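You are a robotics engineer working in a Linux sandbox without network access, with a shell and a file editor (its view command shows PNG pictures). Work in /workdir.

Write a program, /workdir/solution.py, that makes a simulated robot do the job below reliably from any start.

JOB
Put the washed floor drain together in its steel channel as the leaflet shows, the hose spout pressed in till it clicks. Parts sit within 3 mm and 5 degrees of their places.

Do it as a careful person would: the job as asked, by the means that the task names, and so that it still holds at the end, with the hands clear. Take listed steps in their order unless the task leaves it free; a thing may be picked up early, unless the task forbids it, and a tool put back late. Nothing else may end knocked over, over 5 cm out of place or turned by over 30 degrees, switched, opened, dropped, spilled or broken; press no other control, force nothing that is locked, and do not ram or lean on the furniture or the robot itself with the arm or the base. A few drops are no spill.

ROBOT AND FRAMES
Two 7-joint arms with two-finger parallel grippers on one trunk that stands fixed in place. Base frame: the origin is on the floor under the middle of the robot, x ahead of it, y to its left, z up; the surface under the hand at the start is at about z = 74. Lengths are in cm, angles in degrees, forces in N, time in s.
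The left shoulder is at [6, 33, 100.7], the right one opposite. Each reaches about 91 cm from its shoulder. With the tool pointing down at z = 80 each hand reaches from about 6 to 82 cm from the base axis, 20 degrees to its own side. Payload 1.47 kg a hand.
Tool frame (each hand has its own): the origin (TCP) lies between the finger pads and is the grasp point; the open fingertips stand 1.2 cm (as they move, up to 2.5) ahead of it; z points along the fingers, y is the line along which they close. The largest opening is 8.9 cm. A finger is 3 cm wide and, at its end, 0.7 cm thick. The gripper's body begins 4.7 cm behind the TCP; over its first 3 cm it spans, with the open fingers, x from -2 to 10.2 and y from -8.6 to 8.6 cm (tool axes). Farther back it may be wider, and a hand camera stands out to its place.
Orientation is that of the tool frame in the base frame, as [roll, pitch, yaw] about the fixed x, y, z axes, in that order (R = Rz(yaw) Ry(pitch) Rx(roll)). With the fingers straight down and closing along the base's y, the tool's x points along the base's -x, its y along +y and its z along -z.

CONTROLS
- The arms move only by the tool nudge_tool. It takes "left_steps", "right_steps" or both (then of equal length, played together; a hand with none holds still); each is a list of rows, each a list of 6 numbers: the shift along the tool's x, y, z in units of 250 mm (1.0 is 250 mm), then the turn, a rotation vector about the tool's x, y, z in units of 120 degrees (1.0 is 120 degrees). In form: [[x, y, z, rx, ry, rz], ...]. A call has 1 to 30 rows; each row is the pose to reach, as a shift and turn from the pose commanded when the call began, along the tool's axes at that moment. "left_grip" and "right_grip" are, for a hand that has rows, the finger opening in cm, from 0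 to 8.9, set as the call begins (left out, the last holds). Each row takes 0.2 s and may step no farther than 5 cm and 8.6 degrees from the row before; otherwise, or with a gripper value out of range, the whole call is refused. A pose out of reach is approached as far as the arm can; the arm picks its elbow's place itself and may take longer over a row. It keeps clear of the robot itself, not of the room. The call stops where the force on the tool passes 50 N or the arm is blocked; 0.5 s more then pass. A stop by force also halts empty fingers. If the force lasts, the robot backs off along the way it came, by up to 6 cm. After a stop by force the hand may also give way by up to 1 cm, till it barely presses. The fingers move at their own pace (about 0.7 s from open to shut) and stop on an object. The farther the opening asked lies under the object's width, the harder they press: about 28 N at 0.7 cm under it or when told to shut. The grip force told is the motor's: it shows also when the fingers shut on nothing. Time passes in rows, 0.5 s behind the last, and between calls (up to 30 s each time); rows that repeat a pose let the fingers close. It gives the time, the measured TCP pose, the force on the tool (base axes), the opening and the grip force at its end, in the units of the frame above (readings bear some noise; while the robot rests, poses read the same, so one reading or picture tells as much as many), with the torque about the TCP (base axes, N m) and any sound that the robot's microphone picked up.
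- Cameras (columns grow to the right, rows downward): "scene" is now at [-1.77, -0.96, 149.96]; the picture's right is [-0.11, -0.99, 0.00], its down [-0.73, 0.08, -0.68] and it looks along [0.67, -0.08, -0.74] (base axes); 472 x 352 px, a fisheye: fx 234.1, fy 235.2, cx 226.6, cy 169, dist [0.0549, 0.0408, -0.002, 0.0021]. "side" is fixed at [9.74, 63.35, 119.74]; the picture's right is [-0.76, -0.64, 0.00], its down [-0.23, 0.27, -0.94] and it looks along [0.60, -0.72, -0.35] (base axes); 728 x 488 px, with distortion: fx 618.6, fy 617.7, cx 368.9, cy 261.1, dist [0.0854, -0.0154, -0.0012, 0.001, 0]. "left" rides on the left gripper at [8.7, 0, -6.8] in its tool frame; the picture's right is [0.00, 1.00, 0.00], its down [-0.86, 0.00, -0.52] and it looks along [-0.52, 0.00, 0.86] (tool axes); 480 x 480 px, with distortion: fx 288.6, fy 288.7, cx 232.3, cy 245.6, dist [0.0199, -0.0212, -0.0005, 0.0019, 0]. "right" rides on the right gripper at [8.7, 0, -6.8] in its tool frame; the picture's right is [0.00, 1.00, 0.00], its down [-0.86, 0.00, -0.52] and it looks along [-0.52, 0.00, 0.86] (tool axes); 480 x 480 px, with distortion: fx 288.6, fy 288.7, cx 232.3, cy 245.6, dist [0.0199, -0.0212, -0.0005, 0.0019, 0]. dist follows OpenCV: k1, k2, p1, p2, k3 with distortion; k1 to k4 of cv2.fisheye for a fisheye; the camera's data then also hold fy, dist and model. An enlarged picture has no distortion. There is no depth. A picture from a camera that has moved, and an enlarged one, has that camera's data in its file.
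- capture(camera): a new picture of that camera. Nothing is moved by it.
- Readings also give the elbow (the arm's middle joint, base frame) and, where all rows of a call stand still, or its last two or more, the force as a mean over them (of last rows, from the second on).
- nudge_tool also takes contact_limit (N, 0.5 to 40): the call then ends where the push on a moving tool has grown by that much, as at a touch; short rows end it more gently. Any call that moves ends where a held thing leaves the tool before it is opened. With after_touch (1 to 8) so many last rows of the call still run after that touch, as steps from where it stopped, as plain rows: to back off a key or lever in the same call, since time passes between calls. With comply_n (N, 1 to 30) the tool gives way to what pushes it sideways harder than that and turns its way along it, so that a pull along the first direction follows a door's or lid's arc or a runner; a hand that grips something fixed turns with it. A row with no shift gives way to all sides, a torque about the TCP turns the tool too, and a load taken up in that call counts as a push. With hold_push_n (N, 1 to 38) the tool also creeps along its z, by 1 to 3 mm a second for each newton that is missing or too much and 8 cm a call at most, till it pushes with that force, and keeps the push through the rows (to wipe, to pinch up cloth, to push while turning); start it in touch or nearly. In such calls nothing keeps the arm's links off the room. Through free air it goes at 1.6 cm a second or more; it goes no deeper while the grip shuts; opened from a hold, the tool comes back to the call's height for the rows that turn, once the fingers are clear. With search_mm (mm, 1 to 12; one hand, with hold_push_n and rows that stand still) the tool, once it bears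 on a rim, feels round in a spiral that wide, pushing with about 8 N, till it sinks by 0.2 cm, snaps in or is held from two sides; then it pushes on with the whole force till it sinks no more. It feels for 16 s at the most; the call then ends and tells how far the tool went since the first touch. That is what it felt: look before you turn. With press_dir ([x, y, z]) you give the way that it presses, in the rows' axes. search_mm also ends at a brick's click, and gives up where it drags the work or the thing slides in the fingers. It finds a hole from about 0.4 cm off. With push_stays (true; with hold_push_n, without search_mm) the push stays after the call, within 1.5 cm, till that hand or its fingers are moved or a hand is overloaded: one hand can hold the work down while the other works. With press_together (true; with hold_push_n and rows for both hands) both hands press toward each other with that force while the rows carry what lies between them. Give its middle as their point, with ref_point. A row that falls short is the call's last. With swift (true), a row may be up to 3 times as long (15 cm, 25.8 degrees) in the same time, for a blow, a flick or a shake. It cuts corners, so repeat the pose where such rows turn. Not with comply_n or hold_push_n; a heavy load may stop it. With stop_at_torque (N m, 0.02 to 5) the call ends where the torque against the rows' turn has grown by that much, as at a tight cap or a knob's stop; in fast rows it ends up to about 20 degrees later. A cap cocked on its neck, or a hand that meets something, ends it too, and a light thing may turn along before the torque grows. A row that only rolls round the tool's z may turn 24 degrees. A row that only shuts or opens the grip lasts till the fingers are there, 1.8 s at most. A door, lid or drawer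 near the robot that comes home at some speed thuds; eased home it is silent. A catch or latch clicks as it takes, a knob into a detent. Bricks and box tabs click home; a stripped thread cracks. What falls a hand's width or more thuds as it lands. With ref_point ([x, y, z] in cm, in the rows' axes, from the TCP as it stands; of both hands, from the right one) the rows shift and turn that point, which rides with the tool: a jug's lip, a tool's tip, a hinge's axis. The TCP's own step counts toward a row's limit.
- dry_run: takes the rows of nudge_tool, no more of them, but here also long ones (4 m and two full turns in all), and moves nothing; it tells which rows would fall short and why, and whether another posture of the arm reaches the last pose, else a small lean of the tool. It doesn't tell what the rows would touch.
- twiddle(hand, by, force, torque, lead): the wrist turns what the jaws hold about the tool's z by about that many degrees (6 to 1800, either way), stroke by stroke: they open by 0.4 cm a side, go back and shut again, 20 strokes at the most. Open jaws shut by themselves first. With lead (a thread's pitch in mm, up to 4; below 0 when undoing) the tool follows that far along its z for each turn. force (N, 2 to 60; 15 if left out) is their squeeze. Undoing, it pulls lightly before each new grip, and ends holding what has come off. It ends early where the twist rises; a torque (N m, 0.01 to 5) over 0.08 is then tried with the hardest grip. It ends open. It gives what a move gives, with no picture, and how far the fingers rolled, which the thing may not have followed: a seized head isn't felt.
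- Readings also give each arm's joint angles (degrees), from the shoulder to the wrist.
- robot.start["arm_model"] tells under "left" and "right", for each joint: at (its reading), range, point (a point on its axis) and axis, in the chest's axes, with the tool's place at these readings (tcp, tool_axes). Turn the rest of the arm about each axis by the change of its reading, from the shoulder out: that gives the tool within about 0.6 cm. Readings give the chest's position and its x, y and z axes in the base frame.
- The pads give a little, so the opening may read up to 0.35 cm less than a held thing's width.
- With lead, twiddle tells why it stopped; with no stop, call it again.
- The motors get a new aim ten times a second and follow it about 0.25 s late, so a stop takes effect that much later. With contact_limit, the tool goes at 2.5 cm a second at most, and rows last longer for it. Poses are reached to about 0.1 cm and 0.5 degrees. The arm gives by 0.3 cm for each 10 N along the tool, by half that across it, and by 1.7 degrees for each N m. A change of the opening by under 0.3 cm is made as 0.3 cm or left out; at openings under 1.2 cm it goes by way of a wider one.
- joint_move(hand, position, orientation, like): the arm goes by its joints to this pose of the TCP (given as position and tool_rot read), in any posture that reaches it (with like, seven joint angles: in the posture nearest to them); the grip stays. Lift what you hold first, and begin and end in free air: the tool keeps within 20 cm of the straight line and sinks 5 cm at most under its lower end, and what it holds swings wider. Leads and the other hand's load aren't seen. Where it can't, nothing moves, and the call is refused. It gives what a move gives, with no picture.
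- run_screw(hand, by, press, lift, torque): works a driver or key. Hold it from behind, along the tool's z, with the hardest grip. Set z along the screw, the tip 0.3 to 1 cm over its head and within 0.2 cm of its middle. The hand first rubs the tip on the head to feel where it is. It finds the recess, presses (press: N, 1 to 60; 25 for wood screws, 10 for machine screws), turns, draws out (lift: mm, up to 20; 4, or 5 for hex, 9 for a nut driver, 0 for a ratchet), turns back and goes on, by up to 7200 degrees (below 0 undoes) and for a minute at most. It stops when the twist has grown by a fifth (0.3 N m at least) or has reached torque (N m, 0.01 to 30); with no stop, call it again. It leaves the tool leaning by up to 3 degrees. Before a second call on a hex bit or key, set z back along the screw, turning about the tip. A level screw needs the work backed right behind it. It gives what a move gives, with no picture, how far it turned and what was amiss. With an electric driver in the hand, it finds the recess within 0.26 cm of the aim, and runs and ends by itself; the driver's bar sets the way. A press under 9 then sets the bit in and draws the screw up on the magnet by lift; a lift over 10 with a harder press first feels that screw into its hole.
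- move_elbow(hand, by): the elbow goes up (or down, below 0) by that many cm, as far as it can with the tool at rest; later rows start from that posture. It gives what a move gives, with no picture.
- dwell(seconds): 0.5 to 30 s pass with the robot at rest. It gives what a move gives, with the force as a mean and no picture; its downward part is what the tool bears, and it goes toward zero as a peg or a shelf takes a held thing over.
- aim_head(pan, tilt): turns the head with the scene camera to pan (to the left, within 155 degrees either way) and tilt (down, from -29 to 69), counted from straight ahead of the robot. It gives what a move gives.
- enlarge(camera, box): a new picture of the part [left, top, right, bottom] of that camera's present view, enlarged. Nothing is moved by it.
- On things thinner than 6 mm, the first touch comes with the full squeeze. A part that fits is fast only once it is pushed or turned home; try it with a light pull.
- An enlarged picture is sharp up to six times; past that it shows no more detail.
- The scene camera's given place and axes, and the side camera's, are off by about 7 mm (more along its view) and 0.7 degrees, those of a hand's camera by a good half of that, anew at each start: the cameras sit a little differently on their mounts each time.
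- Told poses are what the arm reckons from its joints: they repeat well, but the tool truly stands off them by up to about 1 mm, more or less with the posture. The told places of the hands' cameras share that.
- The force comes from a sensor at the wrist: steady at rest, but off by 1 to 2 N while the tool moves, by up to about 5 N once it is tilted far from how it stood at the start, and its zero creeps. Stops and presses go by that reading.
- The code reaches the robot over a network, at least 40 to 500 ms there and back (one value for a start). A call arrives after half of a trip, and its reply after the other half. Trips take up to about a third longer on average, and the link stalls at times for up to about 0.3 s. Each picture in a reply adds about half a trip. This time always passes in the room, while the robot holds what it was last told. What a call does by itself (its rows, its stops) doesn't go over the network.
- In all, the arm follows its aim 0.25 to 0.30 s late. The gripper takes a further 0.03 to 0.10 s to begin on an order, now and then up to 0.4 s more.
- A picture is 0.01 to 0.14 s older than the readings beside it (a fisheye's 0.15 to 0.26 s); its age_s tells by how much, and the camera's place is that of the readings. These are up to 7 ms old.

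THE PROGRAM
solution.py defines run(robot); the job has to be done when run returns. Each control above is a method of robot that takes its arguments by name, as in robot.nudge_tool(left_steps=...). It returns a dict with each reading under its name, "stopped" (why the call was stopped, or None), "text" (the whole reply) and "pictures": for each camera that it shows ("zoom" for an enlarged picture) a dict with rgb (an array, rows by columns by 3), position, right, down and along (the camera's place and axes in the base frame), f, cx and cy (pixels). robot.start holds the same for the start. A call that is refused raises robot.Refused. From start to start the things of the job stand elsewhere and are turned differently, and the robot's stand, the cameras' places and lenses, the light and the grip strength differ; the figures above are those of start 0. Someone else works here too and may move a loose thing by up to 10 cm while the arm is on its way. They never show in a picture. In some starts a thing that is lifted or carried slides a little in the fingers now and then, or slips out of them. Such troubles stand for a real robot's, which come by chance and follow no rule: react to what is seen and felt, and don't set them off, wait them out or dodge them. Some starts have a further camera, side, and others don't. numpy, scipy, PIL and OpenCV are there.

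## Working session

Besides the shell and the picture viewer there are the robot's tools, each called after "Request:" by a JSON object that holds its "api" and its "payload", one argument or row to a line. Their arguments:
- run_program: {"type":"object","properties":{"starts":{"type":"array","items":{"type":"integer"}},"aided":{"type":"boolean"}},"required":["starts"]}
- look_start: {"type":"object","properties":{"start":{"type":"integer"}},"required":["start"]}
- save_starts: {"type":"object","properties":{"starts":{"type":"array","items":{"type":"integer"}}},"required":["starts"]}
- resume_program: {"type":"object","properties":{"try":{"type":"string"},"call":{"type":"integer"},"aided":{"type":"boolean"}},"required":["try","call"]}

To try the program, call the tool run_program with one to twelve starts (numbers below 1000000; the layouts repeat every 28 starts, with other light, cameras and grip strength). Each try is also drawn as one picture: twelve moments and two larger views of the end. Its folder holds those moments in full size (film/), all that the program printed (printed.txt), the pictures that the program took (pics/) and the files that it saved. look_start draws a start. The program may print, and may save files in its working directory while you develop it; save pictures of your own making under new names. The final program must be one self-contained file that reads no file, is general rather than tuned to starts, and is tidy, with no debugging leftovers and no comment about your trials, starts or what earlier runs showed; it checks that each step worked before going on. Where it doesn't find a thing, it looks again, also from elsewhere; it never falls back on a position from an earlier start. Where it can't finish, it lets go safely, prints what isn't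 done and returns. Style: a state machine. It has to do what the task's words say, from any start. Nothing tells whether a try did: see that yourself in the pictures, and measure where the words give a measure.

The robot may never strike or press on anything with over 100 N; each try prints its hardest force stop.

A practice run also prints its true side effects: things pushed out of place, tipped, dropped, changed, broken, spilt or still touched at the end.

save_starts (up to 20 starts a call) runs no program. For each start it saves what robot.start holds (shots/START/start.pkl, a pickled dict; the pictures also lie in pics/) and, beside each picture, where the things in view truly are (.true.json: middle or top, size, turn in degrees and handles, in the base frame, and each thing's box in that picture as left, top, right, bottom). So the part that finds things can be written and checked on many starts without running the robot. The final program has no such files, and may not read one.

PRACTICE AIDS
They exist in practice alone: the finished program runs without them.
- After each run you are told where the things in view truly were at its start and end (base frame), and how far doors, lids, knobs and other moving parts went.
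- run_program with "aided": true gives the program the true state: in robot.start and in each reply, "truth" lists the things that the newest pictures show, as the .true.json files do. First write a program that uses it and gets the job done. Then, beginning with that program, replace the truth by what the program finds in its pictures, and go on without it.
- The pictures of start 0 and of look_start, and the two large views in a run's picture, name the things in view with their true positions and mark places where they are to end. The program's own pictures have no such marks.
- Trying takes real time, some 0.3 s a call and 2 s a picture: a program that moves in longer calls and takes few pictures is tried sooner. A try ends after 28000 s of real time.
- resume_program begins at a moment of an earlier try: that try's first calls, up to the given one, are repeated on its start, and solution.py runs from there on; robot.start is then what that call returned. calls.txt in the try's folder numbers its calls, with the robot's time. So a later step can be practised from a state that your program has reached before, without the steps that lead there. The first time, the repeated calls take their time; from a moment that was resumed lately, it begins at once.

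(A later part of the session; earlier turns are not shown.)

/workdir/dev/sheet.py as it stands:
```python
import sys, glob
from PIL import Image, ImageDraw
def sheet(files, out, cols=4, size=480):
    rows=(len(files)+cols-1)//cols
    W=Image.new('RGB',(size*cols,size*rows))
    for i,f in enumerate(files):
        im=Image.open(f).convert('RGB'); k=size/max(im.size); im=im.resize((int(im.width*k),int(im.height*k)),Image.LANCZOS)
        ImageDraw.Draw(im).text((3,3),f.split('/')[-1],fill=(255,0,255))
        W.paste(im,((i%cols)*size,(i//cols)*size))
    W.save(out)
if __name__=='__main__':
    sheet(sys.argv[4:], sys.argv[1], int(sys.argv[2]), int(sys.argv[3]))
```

Request:
{"api": "run_program", "payload": {
  "starts": [0,1,2,3],
  "aided": true
}}

```text
start 0: the program ran to its end; ended at 829 s after 401 calls; force stops 2, the hardest at 62 N; side effects: none; picture: runs/015_start0/film.png
truly, at the start (base frame, cm): drain channel middle [55.0, -0.3, 79.3], turned 141.0 degrees; drain seal middle [75.3, -4.8, 75.2], turned -83.0 degrees; odour trap middle [59.4, 25.2, 76.7], turned -47.0 degrees; dip tube middle [76.5, 21.2, 76.4], turned 9.0 degrees; hair basket middle [66.4, 34.6, 75.4], turned -97.0 degrees; hair comb middle [50.9, -21.4, 75.1], turned -28.0 degrees; hair comb middle [62.9, -26.1, 75.1], turned -4.0 degrees; drain grate middle [89.7, -29.2, 75.0], turned 1.0 degrees; hose spout middle [60.8, -49.0, 75.8], turned 135.0 degrees
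truly, at the end (base frame, cm): drain channel middle [53.0, -7.1, 79.3], turned 141.0 degrees; drain seal middle [53.1, -7.1, 78.9], turned -57.0 degrees; odour trap middle [53.1, -7.0, 78.3], turned -41.0 degrees; dip tube middle [53.1, -7.0, 79.4], turned 15.0 degrees; hair basket middle [53.1, -7.0, 82.4], turned -91.0 degrees; hair comb middle [46.2, -1.5, 82.6], turned 141.0 degrees; hair comb middle [59.9, -12.6, 82.6], turned 141.0 degrees; drain grate middle [53.0, -7.1, 85.0], turned -39.0 degrees; hose spout middle [53.0, -7.1, 87.7], turned -69.0 degrees
SEAT: the channel is not where it was
The seal sits within 0.4 mm and 0.1 degrees of its place.
The odour trap sits within 0.3 mm and 0.3 degrees of its place.
The dip tube sits within 1.3 mm and 0.3 degrees of its place.
The hair basket sits within 0.9 mm and 0.3 degrees of its place.
The hair comb sits within 0.7 mm and 0.6 degrees of its place.
The hair comb sits within 0.9 mm and 0.4 degrees of its place.
SEAT: the right hand did not arrive
SEAT: the right hand did not arrive
The grate sits within 0.7 mm and 0.4 degrees of its place.
The hose spout sits within 1.1 mm and 0.1 degrees of its place.
The drain is put together.
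real 806 s, calls 401, pictures 127

start 1: the program ran to its end; ended at 738 s after 354 calls; force stops 0; side effects: none; picture: runs/015_start1/film.png
truly, at the start (base frame, cm): drain channel middle [51.3, -1.6, 79.3], turned -37.0 degrees; drain seal middle [72.1, 32.5, 75.2], turned 116.0 degrees; odour trap middle [57.5, 29.3, 76.7], turned 149.0 degrees; dip tube middle [75.3, 20.1, 76.4], turned -83.0 degrees; hair basket middle [74.6, 7.1, 75.4], turned -91.0 degrees; hair comb middle [51.8, -40.6, 75.1], turned 136.0 degrees; hair comb middle [47.7, -19.8, 75.1], turned 103.0 degrees; drain grate middle [85.5, -40.4, 75.0], turned 118.0 degrees; hose spout middle [47.6, -31.5, 75.8], turned 9.0 degrees
truly, at the end (base frame, cm): drain channel middle [51.3, -1.6, 79.3], turned -37.0 degrees; drain seal middle [51.2, -1.7, 78.9], turned 138.0 degrees; odour trap middle [51.3, -1.7, 78.3], turned 154.0 degrees; dip tube middle [51.3, -1.7, 79.4], turned -77.0 degrees; hair basket middle [51.3, -1.7, 82.4], turned -83.0 degrees; hair comb middle [44.3, 3.7, 82.6], turned -37.0 degrees; hair comb middle [47.7, -19.8, 75.1], turned 103.0 degrees; drain grate middle [85.5, -40.4, 75.0], turned 118.0 degrees; hose spout middle [47.6, -31.5, 75.8], turned 9.0 degrees; floor drain leaflet middle [93.5, 2.1, 87.3], turned -88.0 degrees
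The seal sits within 0.6 mm and 0.1 degrees of its place.
The odour trap sits within 0.1 mm and 0.1 degrees of its place.
The dip tube sits within 0.2 mm and 0.4 degrees of its place.
The hair basket sits within 0.9 mm and 0.4 degrees of its place.
SEAT: the hair comb has slipped out of the fingers
PICK: the hair comb is not where it was
The hair comb sits within 0.6 mm and 0.6 degrees of its place.
      ^^^^^^^^^^^^^^^^^^^^^^^^^^^^^^
SystemError: dev abort

real 760 s, calls 354, pictures 119

start 2: the program ran to its end; ended at 424 s after 158 calls; force stops 0; side effects: none; picture: runs/015_start2/film.png
truly, at the start (base frame, cm): drain channel middle [48.6, 14.0, 79.3], turned -1.0 degrees; drain seal middle [71.3, 13.9, 75.2], turned -170.0 degrees; odour trap middle [54.1, 25.7, 76.7], turned -132.0 degrees; dip tube middle [66.3, 41.4, 76.4], turned -8.0 degrees; hair basket middle [69.5, 28.2, 75.4], turned 172.0 degrees; hair comb middle [76.8, 0.0, 75.1], turned -6.0 degrees; hair comb middle [52.1, -2.5, 75.1], turned 91.0 degrees; drain grate middle [89.3, -9.9, 75.0], turned -90.0 degrees; hose spout middle [55.1, -23.9, 75.8], turned -155.0 degrees
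truly, at the end (base frame, cm): drain channel middle [48.6, 14.0, 79.3], turned -1.0 degrees; drain seal middle [48.7, 14.0, 78.9], turned -130.0 degrees; odour trap middle [57.4, 20.5, 76.7], turned -130.0 degrees; dip tube middle [66.3, 41.4, 76.4], turned -8.0 degrees; hair basket middle [69.5, 28.2, 75.4], turned 172.0 degrees; hair comb middle [76.8, 0.0, 75.1], turned -6.0 degrees; hair comb middle [52.1, -2.5, 75.1], turned 91.0 degrees; drain grate middle [89.3, -9.9, 75.0], turned -90.0 degrees; hose spout middle [55.1, -23.9, 75.8], turned -155.0 degrees; floor drain leaflet middle [91.0, 33.3, 87.3], turned -94.0 degrees
The seal sits within 0.6 mm and 0.3 degrees of its place.
PICK: the odour trap is not where it was
PLAN: there is no way to take the odour trap
PLAN: there is no way to take the odour trap
PLAN: there is no way to take the odour trap
PLAN: there is no way to take the odour trap
temError: dev abort: there is no way to take the odour trap

real 465 s, calls 158, pictures 53

start 3: the program ran to its end; ended at 974 s after 456 calls; force stops 0; side effects: none; picture: runs/015_start3/film.png
truly, at the start (base frame, cm): drain channel middle [53.8, 5.3, 79.3], turned -82.0 degrees; drain seal middle [73.5, 2.0, 75.2], turned -59.0 degrees; odour trap middle [51.1, 33.8, 76.7], turned -82.0 degrees; dip tube middle [73.9, 40.6, 76.4], turned -90.0 degrees; hair basket middle [71.0, 30.5, 75.4], turned 67.0 degrees; hair comb middle [58.0, -27.4, 75.1], turned -21.0 degrees; hair comb middle [43.4, -36.7, 75.1], turned -167.0 degrees; drain grate middle [76.8, -36.8, 75.0], turned -82.0 degrees; hose spout middle [63.6, -43.2, 75.8], turned 95.0 degrees
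truly, at the end (base frame, cm): drain channel middle [53.8, 5.3, 79.3], turned -82.0 degrees; drain seal middle [53.9, 5.3, 78.9], turned -20.0 degrees; odour trap middle [53.9, 5.3, 78.4], turned -74.0 degrees; dip tube middle [53.9, 5.3, 79.4], turned -97.0 degrees; hair basket middle [53.9, 5.3, 82.5], turned 30.0 degrees; hair comb middle [55.1, -3.3, 82.6], turned -82.0 degrees; hair comb middle [52.7, 14.0, 82.6], turned -82.0 degrees; drain grate middle [53.8, 5.4, 85.0], turned -82.0 degrees; hose spout middle [53.8, 5.4, 87.7], turned -50.0 degrees
The seal sits within 0.6 mm and 0.2 degrees of its place.
PICK: the odour trap is not where it was
The odour trap sits within 0.6 mm and 0.3 degrees of its place.
The dip tube sits within 0.7 mm and 0.2 degrees of its place.
The hair basket sits within 1.2 mm and 0.5 degrees of its place.
The hair comb sits within 0.8 mm and 0.5 degrees of its place.
The hair comb sits within 0.9 mm and 0.2 degrees of its place.
SEAT: the grate does not go in
The grate sits within 0.9 mm and 0.4 degrees of its place.
The hose spout sits within 1.0 mm and 0.2 degrees of its place.
The drain is put together.
real 968 s, calls 456, pictures 146
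```

```bash
cd /workdir && L=runs/015_start0/log.txt; grep -n "TROUBLE\|^[A-Z]" $L | tr '\n' ';' | cut -c1-3000; echo; n=$(grep -n "^SEAT grate" $L | head -1 | cut -d: -f1); sed -n "$n,+42p" $L | cut -c1-210
```

```text
1:PREPARE  real 0 call 0;6:SURVEY  real 5 call 4;18:CALIBRATE  real 31 call 15;49:TAKE_STOCK  real 101 call 44;50:NEXT_PART  real 145 call 44;51:FIND seal real 145 call 44;59:PLAN seal real 168 call 51;61:PICK seal real 170 call 51;74:INSPECT seal real 189 call 63;77:SEAT seal real 191 call 64;81:  TROUBLE the channel is not where it was;83:RECOVER seal real 199 call 68;89:INSPECT seal real 212 call 73;92:SEAT seal real 214 call 74;105:CHECK seal real 238 call 86;111:PRESS seal real 245 call 91;118:CHECK seal real 259 call 97;124:NEXT_PART seal real 266 call 102;125:FIND odour trap real 266 call 102;136:PLAN odour trap real 280 call 112;138:PICK odour trap real 281 call 112;148:INSPECT odour trap real 293 call 121;151:SEAT odour trap real 295 call 122;164:CHECK odour trap real 321 call 134;170:NEXT_PART odour trap real 328 call 139;171:FIND dip tube real 328 call 139;180:PLAN dip tube real 339 call 147;182:PICK dip tube real 340 call 147;193:INSPECT dip tube real 355 call 157;196:SEAT dip tube real 356 call 158;209:CHECK dip tube real 383 call 170;215:NEXT_PART dip tube real 390 call 175;216:FIND hair basket real 390 call 175;225:PLAN hair basket real 402 call 183;227:PICK hair basket real 402 call 183;237:INSPECT hair basket real 416 call 192;240:SEAT hair basket real 418 call 193;252:CHECK hair basket real 442 call 204;258:NEXT_PART hair basket real 450 call 209;259:FIND hair comb real 450 call 209;270:PLAN hair comb real 464 call 219;272:PICK hair comb real 465 call 219;282:INSPECT hair comb real 475 call 228;285:SEAT hair comb real 476 call 229;300:CHECK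 hair comb real 504 call 243;306:NEXT_PART hair comb real 512 call 248;307:FIND hair comb real 512 call 248;313:PLAN hair comb real 520 call 253;315:PICK hair comb real 521 call 253;325:INSPECT hair comb real 532 call 262;328:SEAT hair comb real 534 call 263;344:CHECK hair comb real 563 call 278;350:NEXT_PART hair comb real 570 call 283;351:FIND grate real 570 call 283;359:PLAN grate real 578 call 290;361:PICK grate real 583 call 290;370:INSPECT grate real 595 call 298;373:SEAT grate real 597 call 299;378:  TROUBLE the right hand did not arrive;379:RECOVER grate real 613 call 303;384:INSPECT grate real 622 call 307;387:SEAT grate real 624 call 308;392:  TROUBLE the right hand did not arrive;393:RECOVER grate real 636 call 312;400:INSPECT grate real 647 call 318;403:SEAT grate real 649 call 319;417:CHECK grate real 680 call 332;423:NEXT_PART grate real 687 call 337;424:FIND hose spout real 687 call 337;430:PLAN hose spout real 695 call 342;432:PICK hose spout real 702 call 342;442:INSPECT hose spout real 715 call 351;445:HAND_OVER hose spout real 718 call 352;464:INSPECT hose spout real 755 call 370;467:SEAT hose spout real 757 call 371;478:CHECK hose spout real 775 call 381;484:PRESS hose spout real 782 call 386;491:CHECK hose spout real 795 call 392;497:NEXT_PART hose spout real 801 call 397;498:FINISH hose spout real 801 call 397;

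SEAT grate real 597 call 299
  c300 nudge r n15 t628 [ 75.8  -17.6   98.38] F [ 0.3 -0.7 -2.6] w 3.84 23.4 q [ 39  35 -34  82  18  44   6] 
  c301 nudge r n15 t632 [51.79 -6.34 90.17] F [-0.2 -0.5 -3.1] w 3.84 23.3 q [112  28 -76 129 -14  28  78] 
  c302 joint r n0 t634 [47.56 -6.08 87.91] F [ 0.9 -0.2  1.4] w 3.84 23.2 q [120  15 -84 140 -56  17  99] stopped (right hand): the force on the tool passed its limit at 62 N (the readings are fro
  c303 dwell r n0 t635 [47.49 -5.97 87.91] F [ 1.5 -1.1  1.8] w 3.84 23.5 q [121  15 -84 140 -56  17  99] 
  TROUBLE the right hand did not arrive
RECOVER grate real 613 call 303
  c304 nudge r n3 t636 [47.43 -6.01 89.96] F [ 0.3 -0.3 -2.6] w 3.84 23.1 q [134  11 -96 140 -57  22  98] 
  c305 nudge r n15 t640 [ 59.77  -4.05 100.6 ] F [ 0.  -0.4 -3.2] w 3.84 23.8 q [ 65  30 -41  80   2  72   9] 
  c306 nudge r n7 t642 [ 59.73  -3.6  103.48] F [ 0.2 -0.5 -2.7] w 3.84 22.9 q [ 50  32 -33  66  17  86 -10] 
    v97 0.54 J0.00 0.54  | hannel e[0.13 0.13 0.04] tilt 0/0 | grate e[ 0.04 -0.03  0.1 ] tilt 38/40
INSPECT grate real 622 call 307
  -> SEAT right cost 0.83 grip [-1.35 -0.42  3.11] lean 40 w 4
    v98 0.58  | hannel e[0.13 0.13 0.04] tilt 0/0 | grate e[ 0.05 -0.    0.05] tilt 40/40
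SEAT grate real 624 call 308
  c309 nudge r n15 t648 [ 57.06 -10.05  93.29] F [-0.5 -0.8 -3.1] w 3.84 23.0 q [ 89  26 -61 112 -14  46  61] 
  c310 nudge r n5 t650 [51.76 -6.34 90.11] F [-0.2 -0.5 -3.1] w 3.84 23.3 q [112  27 -76 130 -23  26  85] 
  c311 joint r n0 t651 [51.55 -6.52 87.2 ] F [ 1.   0.5 -1.3] w 3.84 23.3 q [103  25 -66 130 -35  25  97] stopped (right hand): the force on the tool passed its limit at 50 N (the readings are fro
  c312 dwell r n0 t652 [51.55 -6.52 87.19] F [ 0.5  0.  -0.9] w 3.84 23.4 q [103  25 -66 130 -35  25  96] 
  TROUBLE the right hand did not arrive
RECOVER grate real 636 call 312
  c313 nudge r n3 t653 [51.53 -6.55 89.4 ] F [-0.3 -0.6 -3.1] w 3.84 23.4 q [106  21 -69 129 -36  29  96] 
  c314 nudge r n15 t657 [ 57.15 -13.74 103.62] F [ 0.3 -0.6 -2.9] w 3.84 23.5 q [ 62  20 -50  88  15  80  70] 
  c315 nudge r n1 t658 [ 57.19 -13.72 103.51] F [ 0.3 -0.8 -2.9] w 3.84 23.6 q [ 62  19 -50  89  15  79  70] 
  c316 joint r n0 t660 [ 57.18 -13.73 103.5 ] F [ 0.2 -0.8 -2.8] w 3.84 22.9 q [20 14  1 89  0 78 81] 
  c317 dwell r n0 t661 [ 57.19 -13.72 103.48] F [ 0.3 -0.6 -2.8] w 3.84 23.3 q [20 14  0 89  0 78 81] 
    v99 0.48 J0.00 0.48  | hannel e[0.05 0.04 0.  ] tilt 0/0 | grate e[ 0.09 -0.04  0.05] tilt 40/41
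INSPECT grate real 647 call 318
  -> SEAT right cost 0.80 grip [-1.4  -0.41  3.14] lean 41 w 4
    v100 0.62  | hannel e[0.05 0.04 0.  ] tilt 0/0 | grate e[ 0.07 -0.06  0.01] tilt 41/41
SEAT grate real 649 call 319
  c320 nudge r n15 t667 [51.62 -6.53 90.14] F [-0.2 -0.7 -3.2] w 3.84 23.2 q [ 37   8   4 126 -60  43 110] 
  c321 nudge l n15 t672 [ 55.95  21.24 103.42] F [ 0.4 -0.3 -0.1] w 6.2 0.1 q [ -6   7   4 104  38  77 -99] 
  c322 nudge l n5 t673 [57.84  9.61 99.31] F [ 0.4 -0.2 -0.2] w 6.2 0.1 q [  -1   21   11   95   42   75 -111] 
    v101 0.46  | hannel e[0.01 0.04 0.01] tilt 0/0 | grate e[-0.   -0.04  0.06] tilt 0/0
  c324 nudge l n15 t678 [ 39.07  45.11 108.21] F [ 0.2 -0.5 -0.5] w 6.2 0.0 q [-26 -31  -3 130  15  75 -57] 
  c325 nudge l n6 t680 [ 29.88  50.   107.94] F [ 0.2 -0.4 -0.4] w 6.2 0.1 q [-39 -47  -3 140   8  75 -42] 
    v102 0.65  | hannel e[0.01 0.04 0.01] tilt 0/0 | grate e[ 0.01 -0.    0.05] tilt 0/0
  c327 nudge r n5 L5 t683 [51.65 -6.47 88.4 ] F [-0.2 -0.7 -3.2] w 3.84 23.4 q [ 37  10   4 126 -63  42 112] 
    v103 0.64  | hannel e[0.01 0.04 0.01] tilt 0/0 | grate e[ 0.01 -0.03  0.06] tilt 0/0
  c329 nudge r n10 L4.5 t687 [51.73 -6.53 87.18] F [-0.4 -1.   1.3] w 3.84 23.2 q [ 37  12   3 126 -64  42 114] 
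  c330 nudge r n4 t689 [51.69 -6.55 87.18] F [-0.3 -0.6 -0.2] w 4.84 0.0 q [ 37  12   3 126 -64  42 114] 
  c331 nudge r n3 t690 [51.7  -6.59 89.99] F [-0.1 -0.7 -0.4] w 4.84 0.1 q [ 37   9   4 126 -60  44 110] 
```

```bash
cd /workdir && L=runs/015_start1/log.txt; n=$(grep -n "slipped" $L | head -1 | cut -d: -f1); sed -n "$((n-12)),\$p" $L | cut -c1-250 | grep -v "^  c.* L[0-9]"
```

```text
    v80 0.59  | hannel e[-0.02 -0.11  0.09] tilt 0/0 | r comb e[-0.06 -0.04  0.11] tilt 0/0
    v81 0.61  | hannel e[-0.02 -0.11  0.09] tilt 0/0 | r comb e[-0.06 -0.01  0.11] tilt 0/0
  c249 nudge r n2 t540 [ 51.67 -40.59  76.9 ] F [ 0.6 -0.1  1.1] w 3.2 0.1 q [ 10  19 -19 130  12  31 -63] 
  c250 nudge r n4 t542 [ 51.67 -40.59  76.9 ] F [0.5 0.  1.2] w 1.4 25.7 q [ 10  19 -19 130  12  31 -63] 
  c251 nudge r n8 t544 [ 51.71 -40.61  89.53] F [0.4 0.  0.8] w 1.4 25.5 q [ 12   4 -22 126   2  51 -56] 
INSPECT hair comb real 569 call 251
  -> SEAT right cost 0.38 grip [-0.03 -0.04  2.93] lean 1 w 1.4
    v82 0.64  | hannel e[-0.02 -0.11  0.09] tilt 0/0 | r comb e[-0.14 -0.03 -0.08] tilt 0/0
SEAT hair comb real 570 call 252
  c253 nudge r n15 t548 [ 58.96 -19.43  90.08] F [ 0.3 -0.5  0.8] w 0.39 0.0 q [ 24  18 -10 106   2  56 -38] row 13 (right hand): the held thing left the tool; the commanded pose is now the measured  heard: thud
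  TROUBLE the hair comb has slipped out of the fingers
RECOVER hair comb real 572 call 253
  c254 nudge r n12 t551 [ 51.47   5.48 103.56] F [0.6 0.1 1. ] w 0.39 0.1 q [ 37  25   5  73  -2  82 -48] 
    v83 0.25 0.19 0.45 J1.33 J0.84 J1.83 0.45  | hannel e[-0.01 -0.06  0.07] tilt 0/0 | r comb e[-2.77  6.3   0.45] tilt 0/90
FIND hair comb real 576 call 255
  c256 nudge r n13 t556 [ 63.5  -18.3   91.66] F [0.3 0.2 1.1] w 0.39 0.1 q [ 25  27 -14  90   7  64  -5] 
    v84 0.32 0.56 0.32 0.61 0.27 0.70 J1.20 J2.32 J1.27 J0.00 J0.00 J0.00 J2.32  | hannel e[-0.01 -0.06  0.07] tilt 0/0 | r comb e[-0.01  0.    0.03] tilt 90/90
    v85   | hannel e[-0.01 -0.06  0.07] tilt 0/0 | r comb e[-0.01  0.    0.03] tilt 90/90
FIND hair comb real 582 call 258
  c259 nudge r n4 t561 [ 66.06 -24.47  91.16] F [ 0.5 -0.1  1.2] w 0.39 0.0 q [ 19  30 -14  86   8  65 -12] 
    v86 0.15 0.50 0.12 0.12 0.50 0.14 J0.89 J2.13 J1.02 J1.15 J2.13 J1.17  | hannel e[-0.01 -0.06  0.07] tilt 0/0 | r comb e[-0.01  0.    0.03] tilt 90/90
  c261 nudge r n15 t566 [ 59.93 -21.04  91.19] F [0.6 0.1 0.6] w 0.39 0.0 q [ 12  18   1 103   0  59 -92] 
  c262 nudge r n1 t567 [ 60.   -21.08  91.17] F [0.7 0.3 0.9] w 0.39 0.1 q [ 12  19   1 102   0  60 -92] 
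    v87 0.16 0.51 0.08 0.21 0.51 0.13 J0.96 J2.14 J0.87 J1.35 J2.14 J1.01 J2.14  | hannel e[-0.01 -0.06  0.07] tilt 0/0 | r comb e[ 0.05 -0.02  0.02] tilt 90/90
PLAN hair comb real 590 call 263
  -> PICK right cost 5.34 grip [ 2.23 -4.79  1.03] lean 90 w 2.05
PICK hair comb real 593 call 263
  c264 nudge r n15 t575 [ 61.78 -21.11  90.57] F [0.4 0.  0.9] w 3.89 0.1 q [ 22  21 -13 101   9  56  -6] 
  c265 nudge r n15 t579 [ 63.55 -21.64  89.9 ] F [0.3 0.3 0.6] w 3.89 0.0 q [ 31  25 -25  99  18  55  80] 
  c266 nudge r n8 t581 [ 64.4  -21.85  89.7 ] F [0.7 0.2 0.7] w 3.89 0.2 q [ 37  27 -33  98  25  55 118] 
  TROUBLE the hair comb is not where it was
    v88 0.33  | hannel e[-0.01 -0.06  0.07] tilt 0/0 | r comb e[ 0.05 -0.02  0.02] tilt 90/90
RECOVER hair comb real 601 call 267
  c268 nudge r n12 t584 [ 55.39  -8.47 103.54] F [ 0.3 -0.2  1.3] w 3.89 0.0 q [ 45  16 -22  87   6  78  83] 
    v89 0.12 0.43 0.42 J0.75 J1.99 J1.99 0.43  | hannel e[-0.03 -0.05  0.01] tilt 0/0 | r comb e[ 0.05 -0.02  0.45] tilt 0/90
FIND hair comb real 605 call 269
  c270 nudge r n10 t589 [ 60.33 -30.53  91.59] F [0.6 0.3 1. ] w 3.89 0.1 q [ 32  20 -33 104  12  60  99] 
    v90 0.19 0.46 0.17 0.20 0.46 0.12 J1.18 J2.20 J1.21 J1.20 J2.20 J1.21  | hannel e[-0.03 -0.05  0.01] tilt 0/0 | r comb e[ 0.05 -0.02  0.45] tilt 0/90
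  c272 nudge r n15 t594 [ 65.78 -26.2   91.43] F [0.5 0.2 1.2] w 3.89 0.0 q [ 20  29 -17  88   8  65  13] 
  c273 nudge r n3 t595 [ 66.44 -25.89  91.59] F [0.  0.3 0.8] w 3.89 0.1 q [ 18  30 -14  86   8  65   2] 
    v91 0.17 0.50 0.18 0.17 0.50 0.23 J1.10 J2.06 J1.10 J1.11 J2.06 J1.21 J2.06  | hannel e[-0.03 -0.05  0.01] tilt 0/0 | r comb e[ 0.02 -0.01 -0.06] tilt 90/90
PLAN hair comb real 613 call 274
  -> PICK right cost 5.36 grip [2.25 5.1  1.03] lean 90 w 2.05
PICK hair comb real 616 call 274
  c275 nudge r n15 t603 [ 60.85 -29.23  90.26] F [0.5 0.5 1.4] w 3.89 0.0 q [ 30  21 -30 103  12  59  90] 
  c276 nudge r n6 t605 [ 58.68 -30.01  89.69] F [0.4 0.5 0.6] w 3.89 0.1 q [ 38  19 -38 110  14  56 119] 
  c277 joint r n0 t606 [ 58.71 -29.95  89.72] F [0.6 0.2 0.9] w 3.89 0.1 q [  4  15  -1 110   0  56 128] 
  c278 dwell r n0 t607 [ 58.7  -29.94  89.69] F [0.3 0.1 0.7] w 3.89 0.0 q [  4  15  -1 110   0  56 128] 
    v92 0.46  | hannel e[-0.03 -0.05  0.01] tilt 0/0 | r comb e[ 0.01  0.05 -0.06] tilt 90/90
    v93 0.54  | hannel e[-0.03 -0.05  0.01] tilt 0/0 | r comb e[ 0.03  0.07 -0.06] tilt 90/90
    v94 0.49  | hannel e[-0.03 -0.05  0.01] tilt 0/0 | r comb e[ 0.07  0.11 -0.06] tilt 90/90
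  c284 nudge r n2 t616 [ 58.79 -29.78  76.9 ] F [0.1 0.1 1.1] w 3.89 0.0 q [  6  28  -2 115   1  37 128] 
  c285 nudge r n4 t618 [ 58.8  -29.78  76.91] F [0.2 0.1 1. ] w 2.07 26.2 q [  6  28  -2 115   1  37 128] 
  c286 nudge r n8 t620 [ 58.83 -29.78  89.72] F [0.8 0.3 0.8] w 2.07 26.1 q [  6  15  -3 110   0  55 129] 
INSPECT hair comb real 630 call 286
  -> HAND_OVER right cost 3.44 grip [ 0.  -0.   2.8] lean 0 w 1.4
    v95 0.46  | hannel e[-0.03 -0.05  0.01] tilt 0/0 | r comb e[ 0.09  0.25 -0.16] tilt 91/90
HAND_OVER hair comb real 631 call 287
  c288 nudge r n15 t625 [ 57.31 -17.52  91.18] F [0.9 0.  1. ] w 2.07 26.2 q [ -2  20  11 102  22  66  64] 
  c289 nudge r n15 t628 [56.3  -5.91 96.59] F [1.  0.1 0.3] w 2.07 26.2 q [-12  26  28  96  39  71   7] 
  c290 nudge r n9 t631 [ 55.93  -0.97 100.62] F [ 1.5 -0.6  0.5] w 2.07 26.2 q [-15  30  36  94  47  72 -22] 
  c291 joint r n0 t632 [ 55.95  -1.01 100.72] F [ 1.2 -0.3  1.1] w 2.07 25.7 q [ 12  26   1  92  61  82 -28] 
  c292 dwell r n0 t634 [ 55.94  -1.   100.69] F [ 1.  -0.8  0.6] w 2.07 25.9 q [ 11  26   1  92  61  82 -28] 
  c293 nudge l n15 t637 [ 50.2   12.34 107.95] F [ 0.   0.5 -1. ] w 3.15 0.0 q [-25 -18  37 120  37  60  14] 
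  c294 nudge l n5 t639 [ 48.84   3.28 107.04] F [ 0.   0.6 -0.7] w 3.15 0.0 q [-22 -13  45 118  38  54  27] 
  c295 joint l n0 t641 [ 48.79   3.33 107.04] F [-0.4  0.3 -0.6] w 3.15 0.1 q [ 27  -9   1 118  26  50  35] 
  c296 dwell l n0 t642 [ 48.79   3.25 107.04] F [-0.2  0.4 -0.7] w 3.15 0.2 q [ 27  -9   1 118  26  50  35] 
    v96 0.60  | hannel e[-0.03 -0.05  0.01] tilt 0/0 | r comb e[-0.02  0.01  0.06] tilt 30/29
    v97   | hannel e[-0.03 -0.05  0.01] tilt 0/0 | r comb e[-0.02  0.01  0.06] tilt 30/29
    v98 0.59  | hannel e[-0.03 -0.05  0.01] tilt 0/0 | r comb e[-0.03  0.02  0.04] tilt 30/29
    v99   | hannel e[-0.03 -0.05  0.01] tilt 0/0 | r comb e[-0.03  0.02  0.04] tilt 30/29
  c303 nudge l n2 t651 [ 50.18   0.38 100.89] F [-0.3  0.3 -0.6] w 3.15 0.1 q [ 29  -1   2 120  29  40  25] 
  c304 nudge l n4 t653 [ 50.2    0.45 100.9 ] F [-0.1  0.  -0.4] w 1.4 26.0 q [ 29  -1   2 120  29  40  25] 
  c305 nudge r n4 t655 [ 55.94  -0.99 100.69] F [ 1.4 -0.2  1. ] w 3.84 0.0 q [ 11  26   1  92  61  82 -28] 
  c306 nudge r n5 t656 [ 57.99  -6.76 104.02] F [ 1.2 -0.3  1.3] w 3.84 0.0 q [  6  27  -1  86  58  91 -26] 
  c307 nudge r n15 t660 [ 38.22 -44.8  109.1 ] F [0.1 0.5 0.5] w 3.84 0.0 q [-15 -33 -14 130  13  76 -34] 
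  c308 nudge r n5 t662 [ 30.04 -49.98 108.08] F [ 0.3 -0.2  0.6] w 3.84 0.1 q [-24 -48 -12 140  -1  75 -33] 
INSPECT hair comb real 671 call 308
  -> SEAT left cost 0.46 grip [-0.07 -0.12  3.  ] lean 1 w 1.4
    v100 0.59  | hannel e[-0.03 -0.05  0.01] tilt 0/0 | r comb e[-0.12 -0.12 -0.13] tilt 30/30
SEAT hair comb real 672 call 309
  c310 nudge l n13 t666 [44.35  3.77 89.66] F [ 0.  -0.2 -0.3] w 1.4 26.0 q [ 34   7   4 120  -2  53  91] 
    v101 0.52 0.64  | hannel e[-0.04 -0.08  0.1 ] tilt 0/0 | r comb e[-0.01 -0.07 -0.08] tilt 0/1
    v102   | hannel e[-0.04 -0.08  0.1 ] tilt 0/0 | r comb e[-0.01 -0.07 -0.08] tilt 0/1
    v103 0.61  | hannel e[-0.04 -0.08  0.1 ] tilt 0/0 | r comb e[-0.12 -0.11 -0.16] tilt 0/1
  c315 nudge l n2 t669 [44.3   3.69 88.31] F [ 0.1  0.  -0.3] w 1.4 25.6 q [ 34   8   4 122  -2  50  92] 
  c317 nudge l n4 t677 [44.35  3.75 84.45] F [-0.1  0.1 -0.3] w 2.21 0.0 q [ 34  12   4 124  -2  44  92] 
  c318 nudge l n3 t678 [44.44  3.79 87.46] F [ 0.  -0.3 -0.7] w 2.21 0.0 q [ 34   9   4 122  -2  48  92] 
    v104 0.63 0.24  | hannel e[-0.04 -0.08  0.1 ] tilt 0/0 | r comb e[-0.1  -0.1   0.02] tilt 0/0
  c320 nudge l n3 t680 [44.36  3.81 89.73] F [ 0.1  0.  -0.2] w 2.21 0.0 q [ 34   7   4 121  -2  52  92] 
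CHECK hair comb real 695 call 320
  c321 nudge l n10 t682 [46.44  3.54 94.56] F [-0.2  0.3 -0.4] w 2.21 0.0 q [ 30   7   6 112  -1  61  37] 
    v105   | hannel e[-0.04 -0.08  0.1 ] tilt 0/0 | r comb e[-0.1  -0.1   0.02] tilt 0/0
  c323 nudge l n15 t686 [44.16  5.34 94.56] F [ 0.1 -0.2 -0.6] w 2.21 0.1 q [ 32   2   4 119   0  60 127] 
  c324 nudge l n4 t688 [43.8   5.62 94.62] F [ 0.1 -0.1 -0.5] w 2.21 0.1 q [ 32   1   4 120   0  60 141] 
    v106 0.53 0.49  | hannel e[-0.05 -0.12  0.05] tilt 0/0 | r comb e[-0.04 -0.05  0.01] tilt 1/0
NEXT_PART hair comb real 701 call 325
FIND hair comb real 701 call 325
  c326 nudge l n15 t692 [ 36.04  45.9  106.63] F [0. 0. 0.] w 2.21 0.0 q [ 20 -48 -32 135 -20  76  17] 
  c327 nudge l n5 t694 [ 30.03  50.   108.04] F [-0.1  0.1 -0.2] w 2.21 0.1 q [ 18 -63 -34 138 -29  84  -4] 
  c328 joint l n0 t696 [ 29.99  50.05 107.91] F [ 0.1 -0.3 -0.4] w 2.21 0.1 q [-41 -47  -1 140   9  75 -44] 
  c329 dwell l n0 t697 [ 29.99  50.01 107.94] F [ 0.   0.  -0.2] w 2.21 0.0 q [-41 -47  -1 140   9  75 -44] 
  c330 nudge r n15 t701 [ 52.63 -19.77  91.68] F [0.4 0.  1.1] w 3.84 0.0 q [ -4   6  20 118  -2  56  18] 
  c331 nudge r n1 t702 [ 52.5  -19.88  91.71] F [ 0.5 -0.2  1.1] w 3.84 0.0 q [ -4   6  20 119  -3  56  18] 
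    v107 0.69 0.50 0.64 0.24 0.40 0.59 J1.48 J1.28 J1.49 J0.00 J1.26 J1.21 J1.49  | hannel e[-0.05 -0.12  0.05] tilt 0/0 | r comb e[-14.13  10.39   0.05] tilt 180/0
    v108   | hannel e[-0.05 -0.12  0.05] tilt 0/0 | r comb e[-14.13  10.39   0.05] tilt 180/0
FIND hair comb real 711 call 333
  c334 nudge r n8 t706 [38.06 -6.9  92.  ] F [0.5 0.2 1.1] w 3.84 0.1 q [  8  -9  30 133   6  54   5] 
    v109 0.53 0.37 0.29 0.73 0.50 0.64 J2.07 J1.44 J1.35 J1.45 J1.22 J1.49 J2.07  | hannel e[-0.05 -0.12  0.05] tilt 0/0 | r comb e[-0.06 -0.16  0.05] tilt 0/0
    v110   | hannel e[-0.05 -0.12  0.05] tilt 0/0 | r comb e[-0.06 -0.16  0.05] tilt 0/0
FIND hair comb real 716 call 336
  c337 nudge r n8 t711 [ 52.7  -20.01  91.63] F [0.2 0.2 1. ] w 3.84 0.0 q [ -2   6  18 119  -2  55  17] 
    v111 0.77 0.62 0.73 0.69 0.49 0.64 J1.59 J1.44 J0.00 J1.43 J1.24 J1.49 J1.59  | hannel e[-0.05 -0.12  0.05] tilt 0/0 | r comb e[-16.46 -11.81   0.05] tilt 0/0
    v112   | hannel e[-0.05 -0.12  0.05] tilt 0/0 | r comb e[-16.46 -11.81   0.05] tilt 0/0
FIND hair comb real 721 call 339
  c340 nudge r n8 t716 [ 35.99 -32.94  91.78] F [0.4 0.  1.1] w 3.84 0.0 q [ -9 -31   9 154   5  58  11] 
    v113 0.52 0.63 0.42 0.63 J1.42 J1.14 J0.84 J1.14 J0.88 J1.04 J1.02 J1.10 J1.09 J1.42  | hannel e[-0.05 -0.12  0.05] tilt 0/0 | r comb e[ 0.08 -0.14  0.05] tilt 0/0
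    v114   | hannel e[-0.05 -0.12  0.05] tilt 0/0 | r comb e[ 0.08 -0.14  0.05] tilt 0/0
FIND hair comb real 726 call 342
  c343 nudge r n8 t720 [ 52.83 -19.96  91.68] F [0.1 0.  1.1] w 3.84 0.0 q [ -2   6  18 118  -3  56  18] 
    v115 0.42 0.46 0.35 0.38 0.50 0.64 J0.00 J0.00 J0.00 J1.10 J1.08 J1.16 J1.16  | hannel e[-0.05 -0.12  0.05] tilt 0/0
    v116   | hannel e[-0.05 -0.12  0.05] tilt 0/0
FIND hair comb real 731 call 345
TAKE_STOCK hair comb real 731 call 345
  c346 nudge r n9 t725 [ 62.06 -14.02 110.91] F [-0.1  0.3  0.3] w 3.84 0.1 q [  4   7  19  93 -12  61  26] 
    v117   | eaflet e[-2.53 -0.24  0.03] tilt 63/0 | hannel e[-0.05 -0.12  0.05] tilt 0/0 | seal e[ 0.05 -0.02  0.01] tilt 0/0 | r trap e[-0.05 -0.02  0.04] tilt 0/0 | p tube e[-0.05 -0.02 -0.03] tilt 0/0 | basket e[-0.05 -0.02 -0.03] tilt 0/0 | r co
  c348 nudge r n15 t729 [ 36.12 -48.82 109.73] F [ 0.4 -0.2  0.6] w 3.84 0.0 q [-15 -38 -11 132  -4  72 -22] 
  c349 nudge r n4 t730 [ 29.97 -49.98 108.05] F [0.1 0.1 0.6] w 3.84 0.1 q [-17 -49 -16 140  -5  75 -29] 
  c350 nudge l n15 t734 [ 60.44  21.24 111.79] F [-0.3  0.2 -0.5] w 2.21 0.1 q [-28   0  42  99  -7  62  17] 
  c351 nudge l n4 t735 [ 62.    14.05 110.94] F [-0.1  0.4 -0.4] w 2.21 0.0 q [-20   8  46  93 -17  61  30] 
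  c352 joint l n0 t737 [ 61.97  13.93 110.95] F [-0.1  0.6 -0.6] w 2.21 0.1 q [ 20   6   1  93 -10  61  25] 
  c353 dwell l n0 t738 [ 61.98  13.97 110.97] F [-0.2  0.3 -0.3] w 2.21 0.0 q [ 20   6   1  93 -10  61  25] 
    v118 0.13 J0.56 J0.65 J0.98 J0.64 J0.56 J0.91 J0.98 J0.89 J0.74 J0.79 J0.75 J0.59 J0.70  | eaflet e[-2.53 -0.24  0.03] tilt 63/0 | hannel e[-0.05 -0.12  0.05] tilt 0/0 | seal e[ 0.05 -0.02  0.01] tilt 0/0 | r trap e[-0.05 -0.02  0.04] tilt 0/0 | 
```

```bash
cd /workdir && python dev/sheet.py /workdir/pics/s.png 4 400 runs/015_start1/v{107,108,109,111,113,088}.jpg runs/015_start2/v0{36,37}.jpg; L=runs/015_start3/log.txt; n=$(grep -n "^SEAT grate" $L | head -1 | cut -d: -f1); sed -n "$((n-3)),+52p" $L | cut -c1-150
```

```text
INSPECT grate real 693 call 330
  -> SEAT right cost 0.49 grip [0.02 0.22 2.93] lean 8 w 4
    v106 0.60  | hannel e[ 0.05 -0.04  0.  ] tilt 0/0 | grate e[-0.   -0.16  0.03] tilt 0/0
SEAT grate real 694 call 331
  c332 nudge r n15 t740 [66.91 -8.38 89.79] F [ 0.1 -0.2 -3.4] w 4.0 26.4 q [ 12  36  14  82 -12  57  20] 
  c333 nudge r n12 t743 [53.6   5.37 89.91] F [ 0.4 -0.2 -2.9] w 4.0 26.3 q [ 27  27  16  96 -15  53  41] 
  c334 nudge l n15 t746 [ 56.09  27.8  102.07] F [-0.6  0.   0.1] w 6.19 0.1 q [ -11   12    0   99   37   85 -110] 
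  c335 nudge l n4 t748 [58.36 21.94 99.24] F [-0.7 -0.3  0.2] w 6.16 0.1 q [  -9   21    4   92   40   86 -120] 
    v107 0.67  | hannel e[-0.44 -0.02 -0.  ] tilt 0/0 | grate e[ 0.16 -0.17  0.07] tilt 0/1
  c337 nudge l n15 t752 [ 35.54  47.86 108.22] F [-0.3 -0.2  0.5] w 6.16 0.1 q [-31 -36  -4 132  12  76 -54] 
  c338 nudge l n4 t754 [ 30.15  49.98 108.  ] F [-0.4 -0.1  0.4] w 6.19 0.0 q [-39 -46  -3 140   8  75 -42] 
    v108 0.59  | hannel e[-0.44 -0.02 -0.  ] tilt 0/0 | grate e[ 0.11 -0.2   0.  ] tilt 0/1
  c340 nudge r n5 L5 t757 [53.13  5.34 88.18] F [ 0.3  0.2 -2.8] w 4.0 26.1 q [ 27  27  16  98 -15  50  42] 
    v109 0.59  | hannel e[-0.44 -0.02 -0.  ] tilt 0/0 | grate e[ 0.13 -0.17  0.02] tilt 0/1
  c342 nudge r n10 L4.5 t760 [53.14  5.28 87.65] F [ 0.2  0.1 -1.8] w 4.0 25.5 q [ 27  28  16  98 -15  50  42] row 7 (right hand): TOUCH; the commande
  c343 nudge r n7 L11 t762 [53.19  5.29 87.62] F [ 0.4  0.  -1.6] w 4.0 26.1 q [ 26  28  16  98 -15  50  41] row 7 (right hand): TOUCH; the commanded 
  c344 nudge r n2 t763 [53.22  5.35 88.13] F [ 0.2  0.  -2.8] w 4.0 25.8 q [ 26  27  16  98 -15  50  41] 
    v110 0.60  | hannel e[-0.44 -0.02 -0.  ] tilt 0/0 | grate e[ 0.11 -0.21  0.01] tilt 0/0
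  c346 nudge r n1 L5 t766 [52.96  5.36 88.15] F [ 0.2  0.  -2.6] w 4.0 26.6 q [ 27  27  16  98 -16  50  42] 
    v111 0.60  | hannel e[-0.44 -0.02 -0.  ] tilt 0/0 | grate e[ 0.17 -0.13  0.02] tilt 0/1
  c348 nudge r n10 L4.5 t769 [53.02  5.27 87.67] F [ 0.1  0.2 -1.7] w 4.0 25.9 q [ 27  27  16  99 -15  49  42] row 7 (right hand): TOUCH; the commande
  c349 nudge r n7 L11 t771 [53.07  5.31 87.62] F [ 0.1  0.1 -1.4] w 4.0 25.9 q [ 27  28  16  98 -15  50  42] row 7 (right hand): TOUCH; the commanded 
  c350 nudge r n2 t772 [53.01  5.32 88.16] F [ 0.1  0.2 -3. ] w 4.0 26.2 q [ 27  27  16  98 -16  50  42] 
    v112 0.60  | hannel e[-0.44 -0.02 -0.  ] tilt 0/0 | grate e[ 0.14 -0.11  0.07] tilt 1/0
  c352 nudge r n1 L5 t774 [53.27  5.28 88.24] F [ 0.1  0.2 -2.9] w 4.0 25.9 q [ 27  27  16  98 -15  49  42] 
    v113 0.59  | hannel e[-0.44 -0.02 -0.  ] tilt 0/0 | grate e[ 0.09 -0.14 -0.03] tilt 0/0
  c354 nudge r n10 L4.5 t778 [53.27  5.34 87.69] F [-0.5  0.  -1. ] w 4.0 26.1 q [ 27  27  16  98 -16  49  42] row 7 (right hand): TOUCH; the commande
  c355 nudge r n7 L11 t780 [53.3   5.36 87.66] F [-0.2  0.1 -0.7] w 4.0 26.5 q [ 27  27  16  98 -16  49  42] row 7 (right hand): TOUCH; the commanded 
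  c356 nudge r n2 t781 [53.24  5.32 88.17] F [ 0.   0.2 -3.1] w 4.0 25.7 q [ 27  27  16  99 -16  49  42] 
    v114 0.59  | hannel e[-0.44 -0.02 -0.  ] tilt 0/0 | grate e[ 0.1  -0.12  0.06] tilt 0/0
  c358 nudge r n1 L5 t783 [53.16  5.46 88.28] F [ 0.1  0.2 -3. ] w 4.0 26.2 q [ 28  26  16  99 -16  49  42] 
    v115 0.60  | hannel e[-0.44 -0.02 -0.  ] tilt 0/0 | grate e[ 0.1  -0.16 -0.01] tilt 0/1
  c360 nudge r n2 t785 [53.03  5.48 88.16] F [ 0.   0.3 -2.9] w 4.0 26.0 q [ 27  27  16  99 -16  49  42] 
  c361 nudge r n10 L4.5 t788 [53.11  5.43 87.68] F [-0.4  0.2 -1.2] w 4.0 25.8 q [ 27  27  16  99 -16  48  42] row 7 (right hand): TOUCH; the commande
  c362 nudge r n6 L11 t790 [53.13  5.4  87.67] F [ 0.1  0.3 -1.7] w 4.0 27.1 q [ 27  27  16  99 -16  48  42] row 6 (right hand): TOUCH; the commanded 
  c363 nudge r n2 t791 [53.08  5.35 88.18] F [ 0.2  0.2 -2.7] w 4.0 26.8 q [ 27  26  16 100 -16  48  42] 
    v116 0.60  | hannel e[-0.44 -0.02 -0.  ] tilt 0/0 | grate e[ 0.14 -0.15  0.02] tilt 0/0
  c365 nudge r n1 L5 t793 [53.17  5.17 88.19] F [-0.1 -0.1 -2.8] w 4.0 26.8 q [ 27  26  15  99 -16  48  42] 
    v117 0.60  | hannel e[-0.44 -0.02 -0.  ] tilt 0/0 | grate e[ 0.09 -0.14  0.02] tilt 0/1
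  c367 nudge r n2 t796 [53.05  5.15 88.32] F [-0.1  0.2 -2.8] w 4.0 26.3 q [ 27  26  16  99 -15  49  42] 
  c368 nudge r n11 L4.5 t798 [53.12  5.13 87.72] F [ 0.   0.2 -1.4] w 4.0 26.3 q [ 27  26  16 100 -16  48  42] row 7 (right hand): TOUCH; the commande
  c369 nudge r n7 L11 t800 [53.14  5.12 87.46] F [ 0.2  0.2 -2.6] w 4.0 25.7 q [ 27  27  16 100 -16  47  42] row 7 (right hand): TOUCH; the commanded 
  c370 nudge r n2 t801 [53.14  5.15 88.3 ] F [ 0.   0.3 -2.7] w 4.0 26.9 q [ 27  26  15 100 -16  48  42] 
  TROUBLE the grate does not go in
RECOVER grate real 803 call 370
  c371 nudge r n2 t802 [53.18  5.12 89.21] F [ 0.   0.  -3.1] w 4.0 26.5 q [ 27  25  16  99 -15  49  42] 
  c372 nudge r n15 t806 [ 58.62  -0.44 103.51] F [ 0.3  0.1 -2.7] w 4.0 26.2 q [28 31  7 63 -4 86 78] 
    v118 0.55 J0.00 0.55  | hannel e[ 0.04 -0.03 -0.01] tilt 0/0 | grate e[ 0.01 -0.09  0.13] tilt 9/12
INSPECT grate real 809 call 373
  -> SEAT right cost 0.41 grip [0.08 0.4  3.07] lean 13 w 4
    v119 0.58  | hannel e[ 0.04 -0.03 -0.01] tilt 0/0 | grate e[ 0.   -0.16  0.  ] tilt 13/12
SEAT grate real 812 call 374
  c375 nudge r n15 t812 [53.44  5.35 89.98] F [ 0.4  0.2 -2.4] w 4.0 26.2 q [ 29  24  14 101 -17  46  44] 
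```

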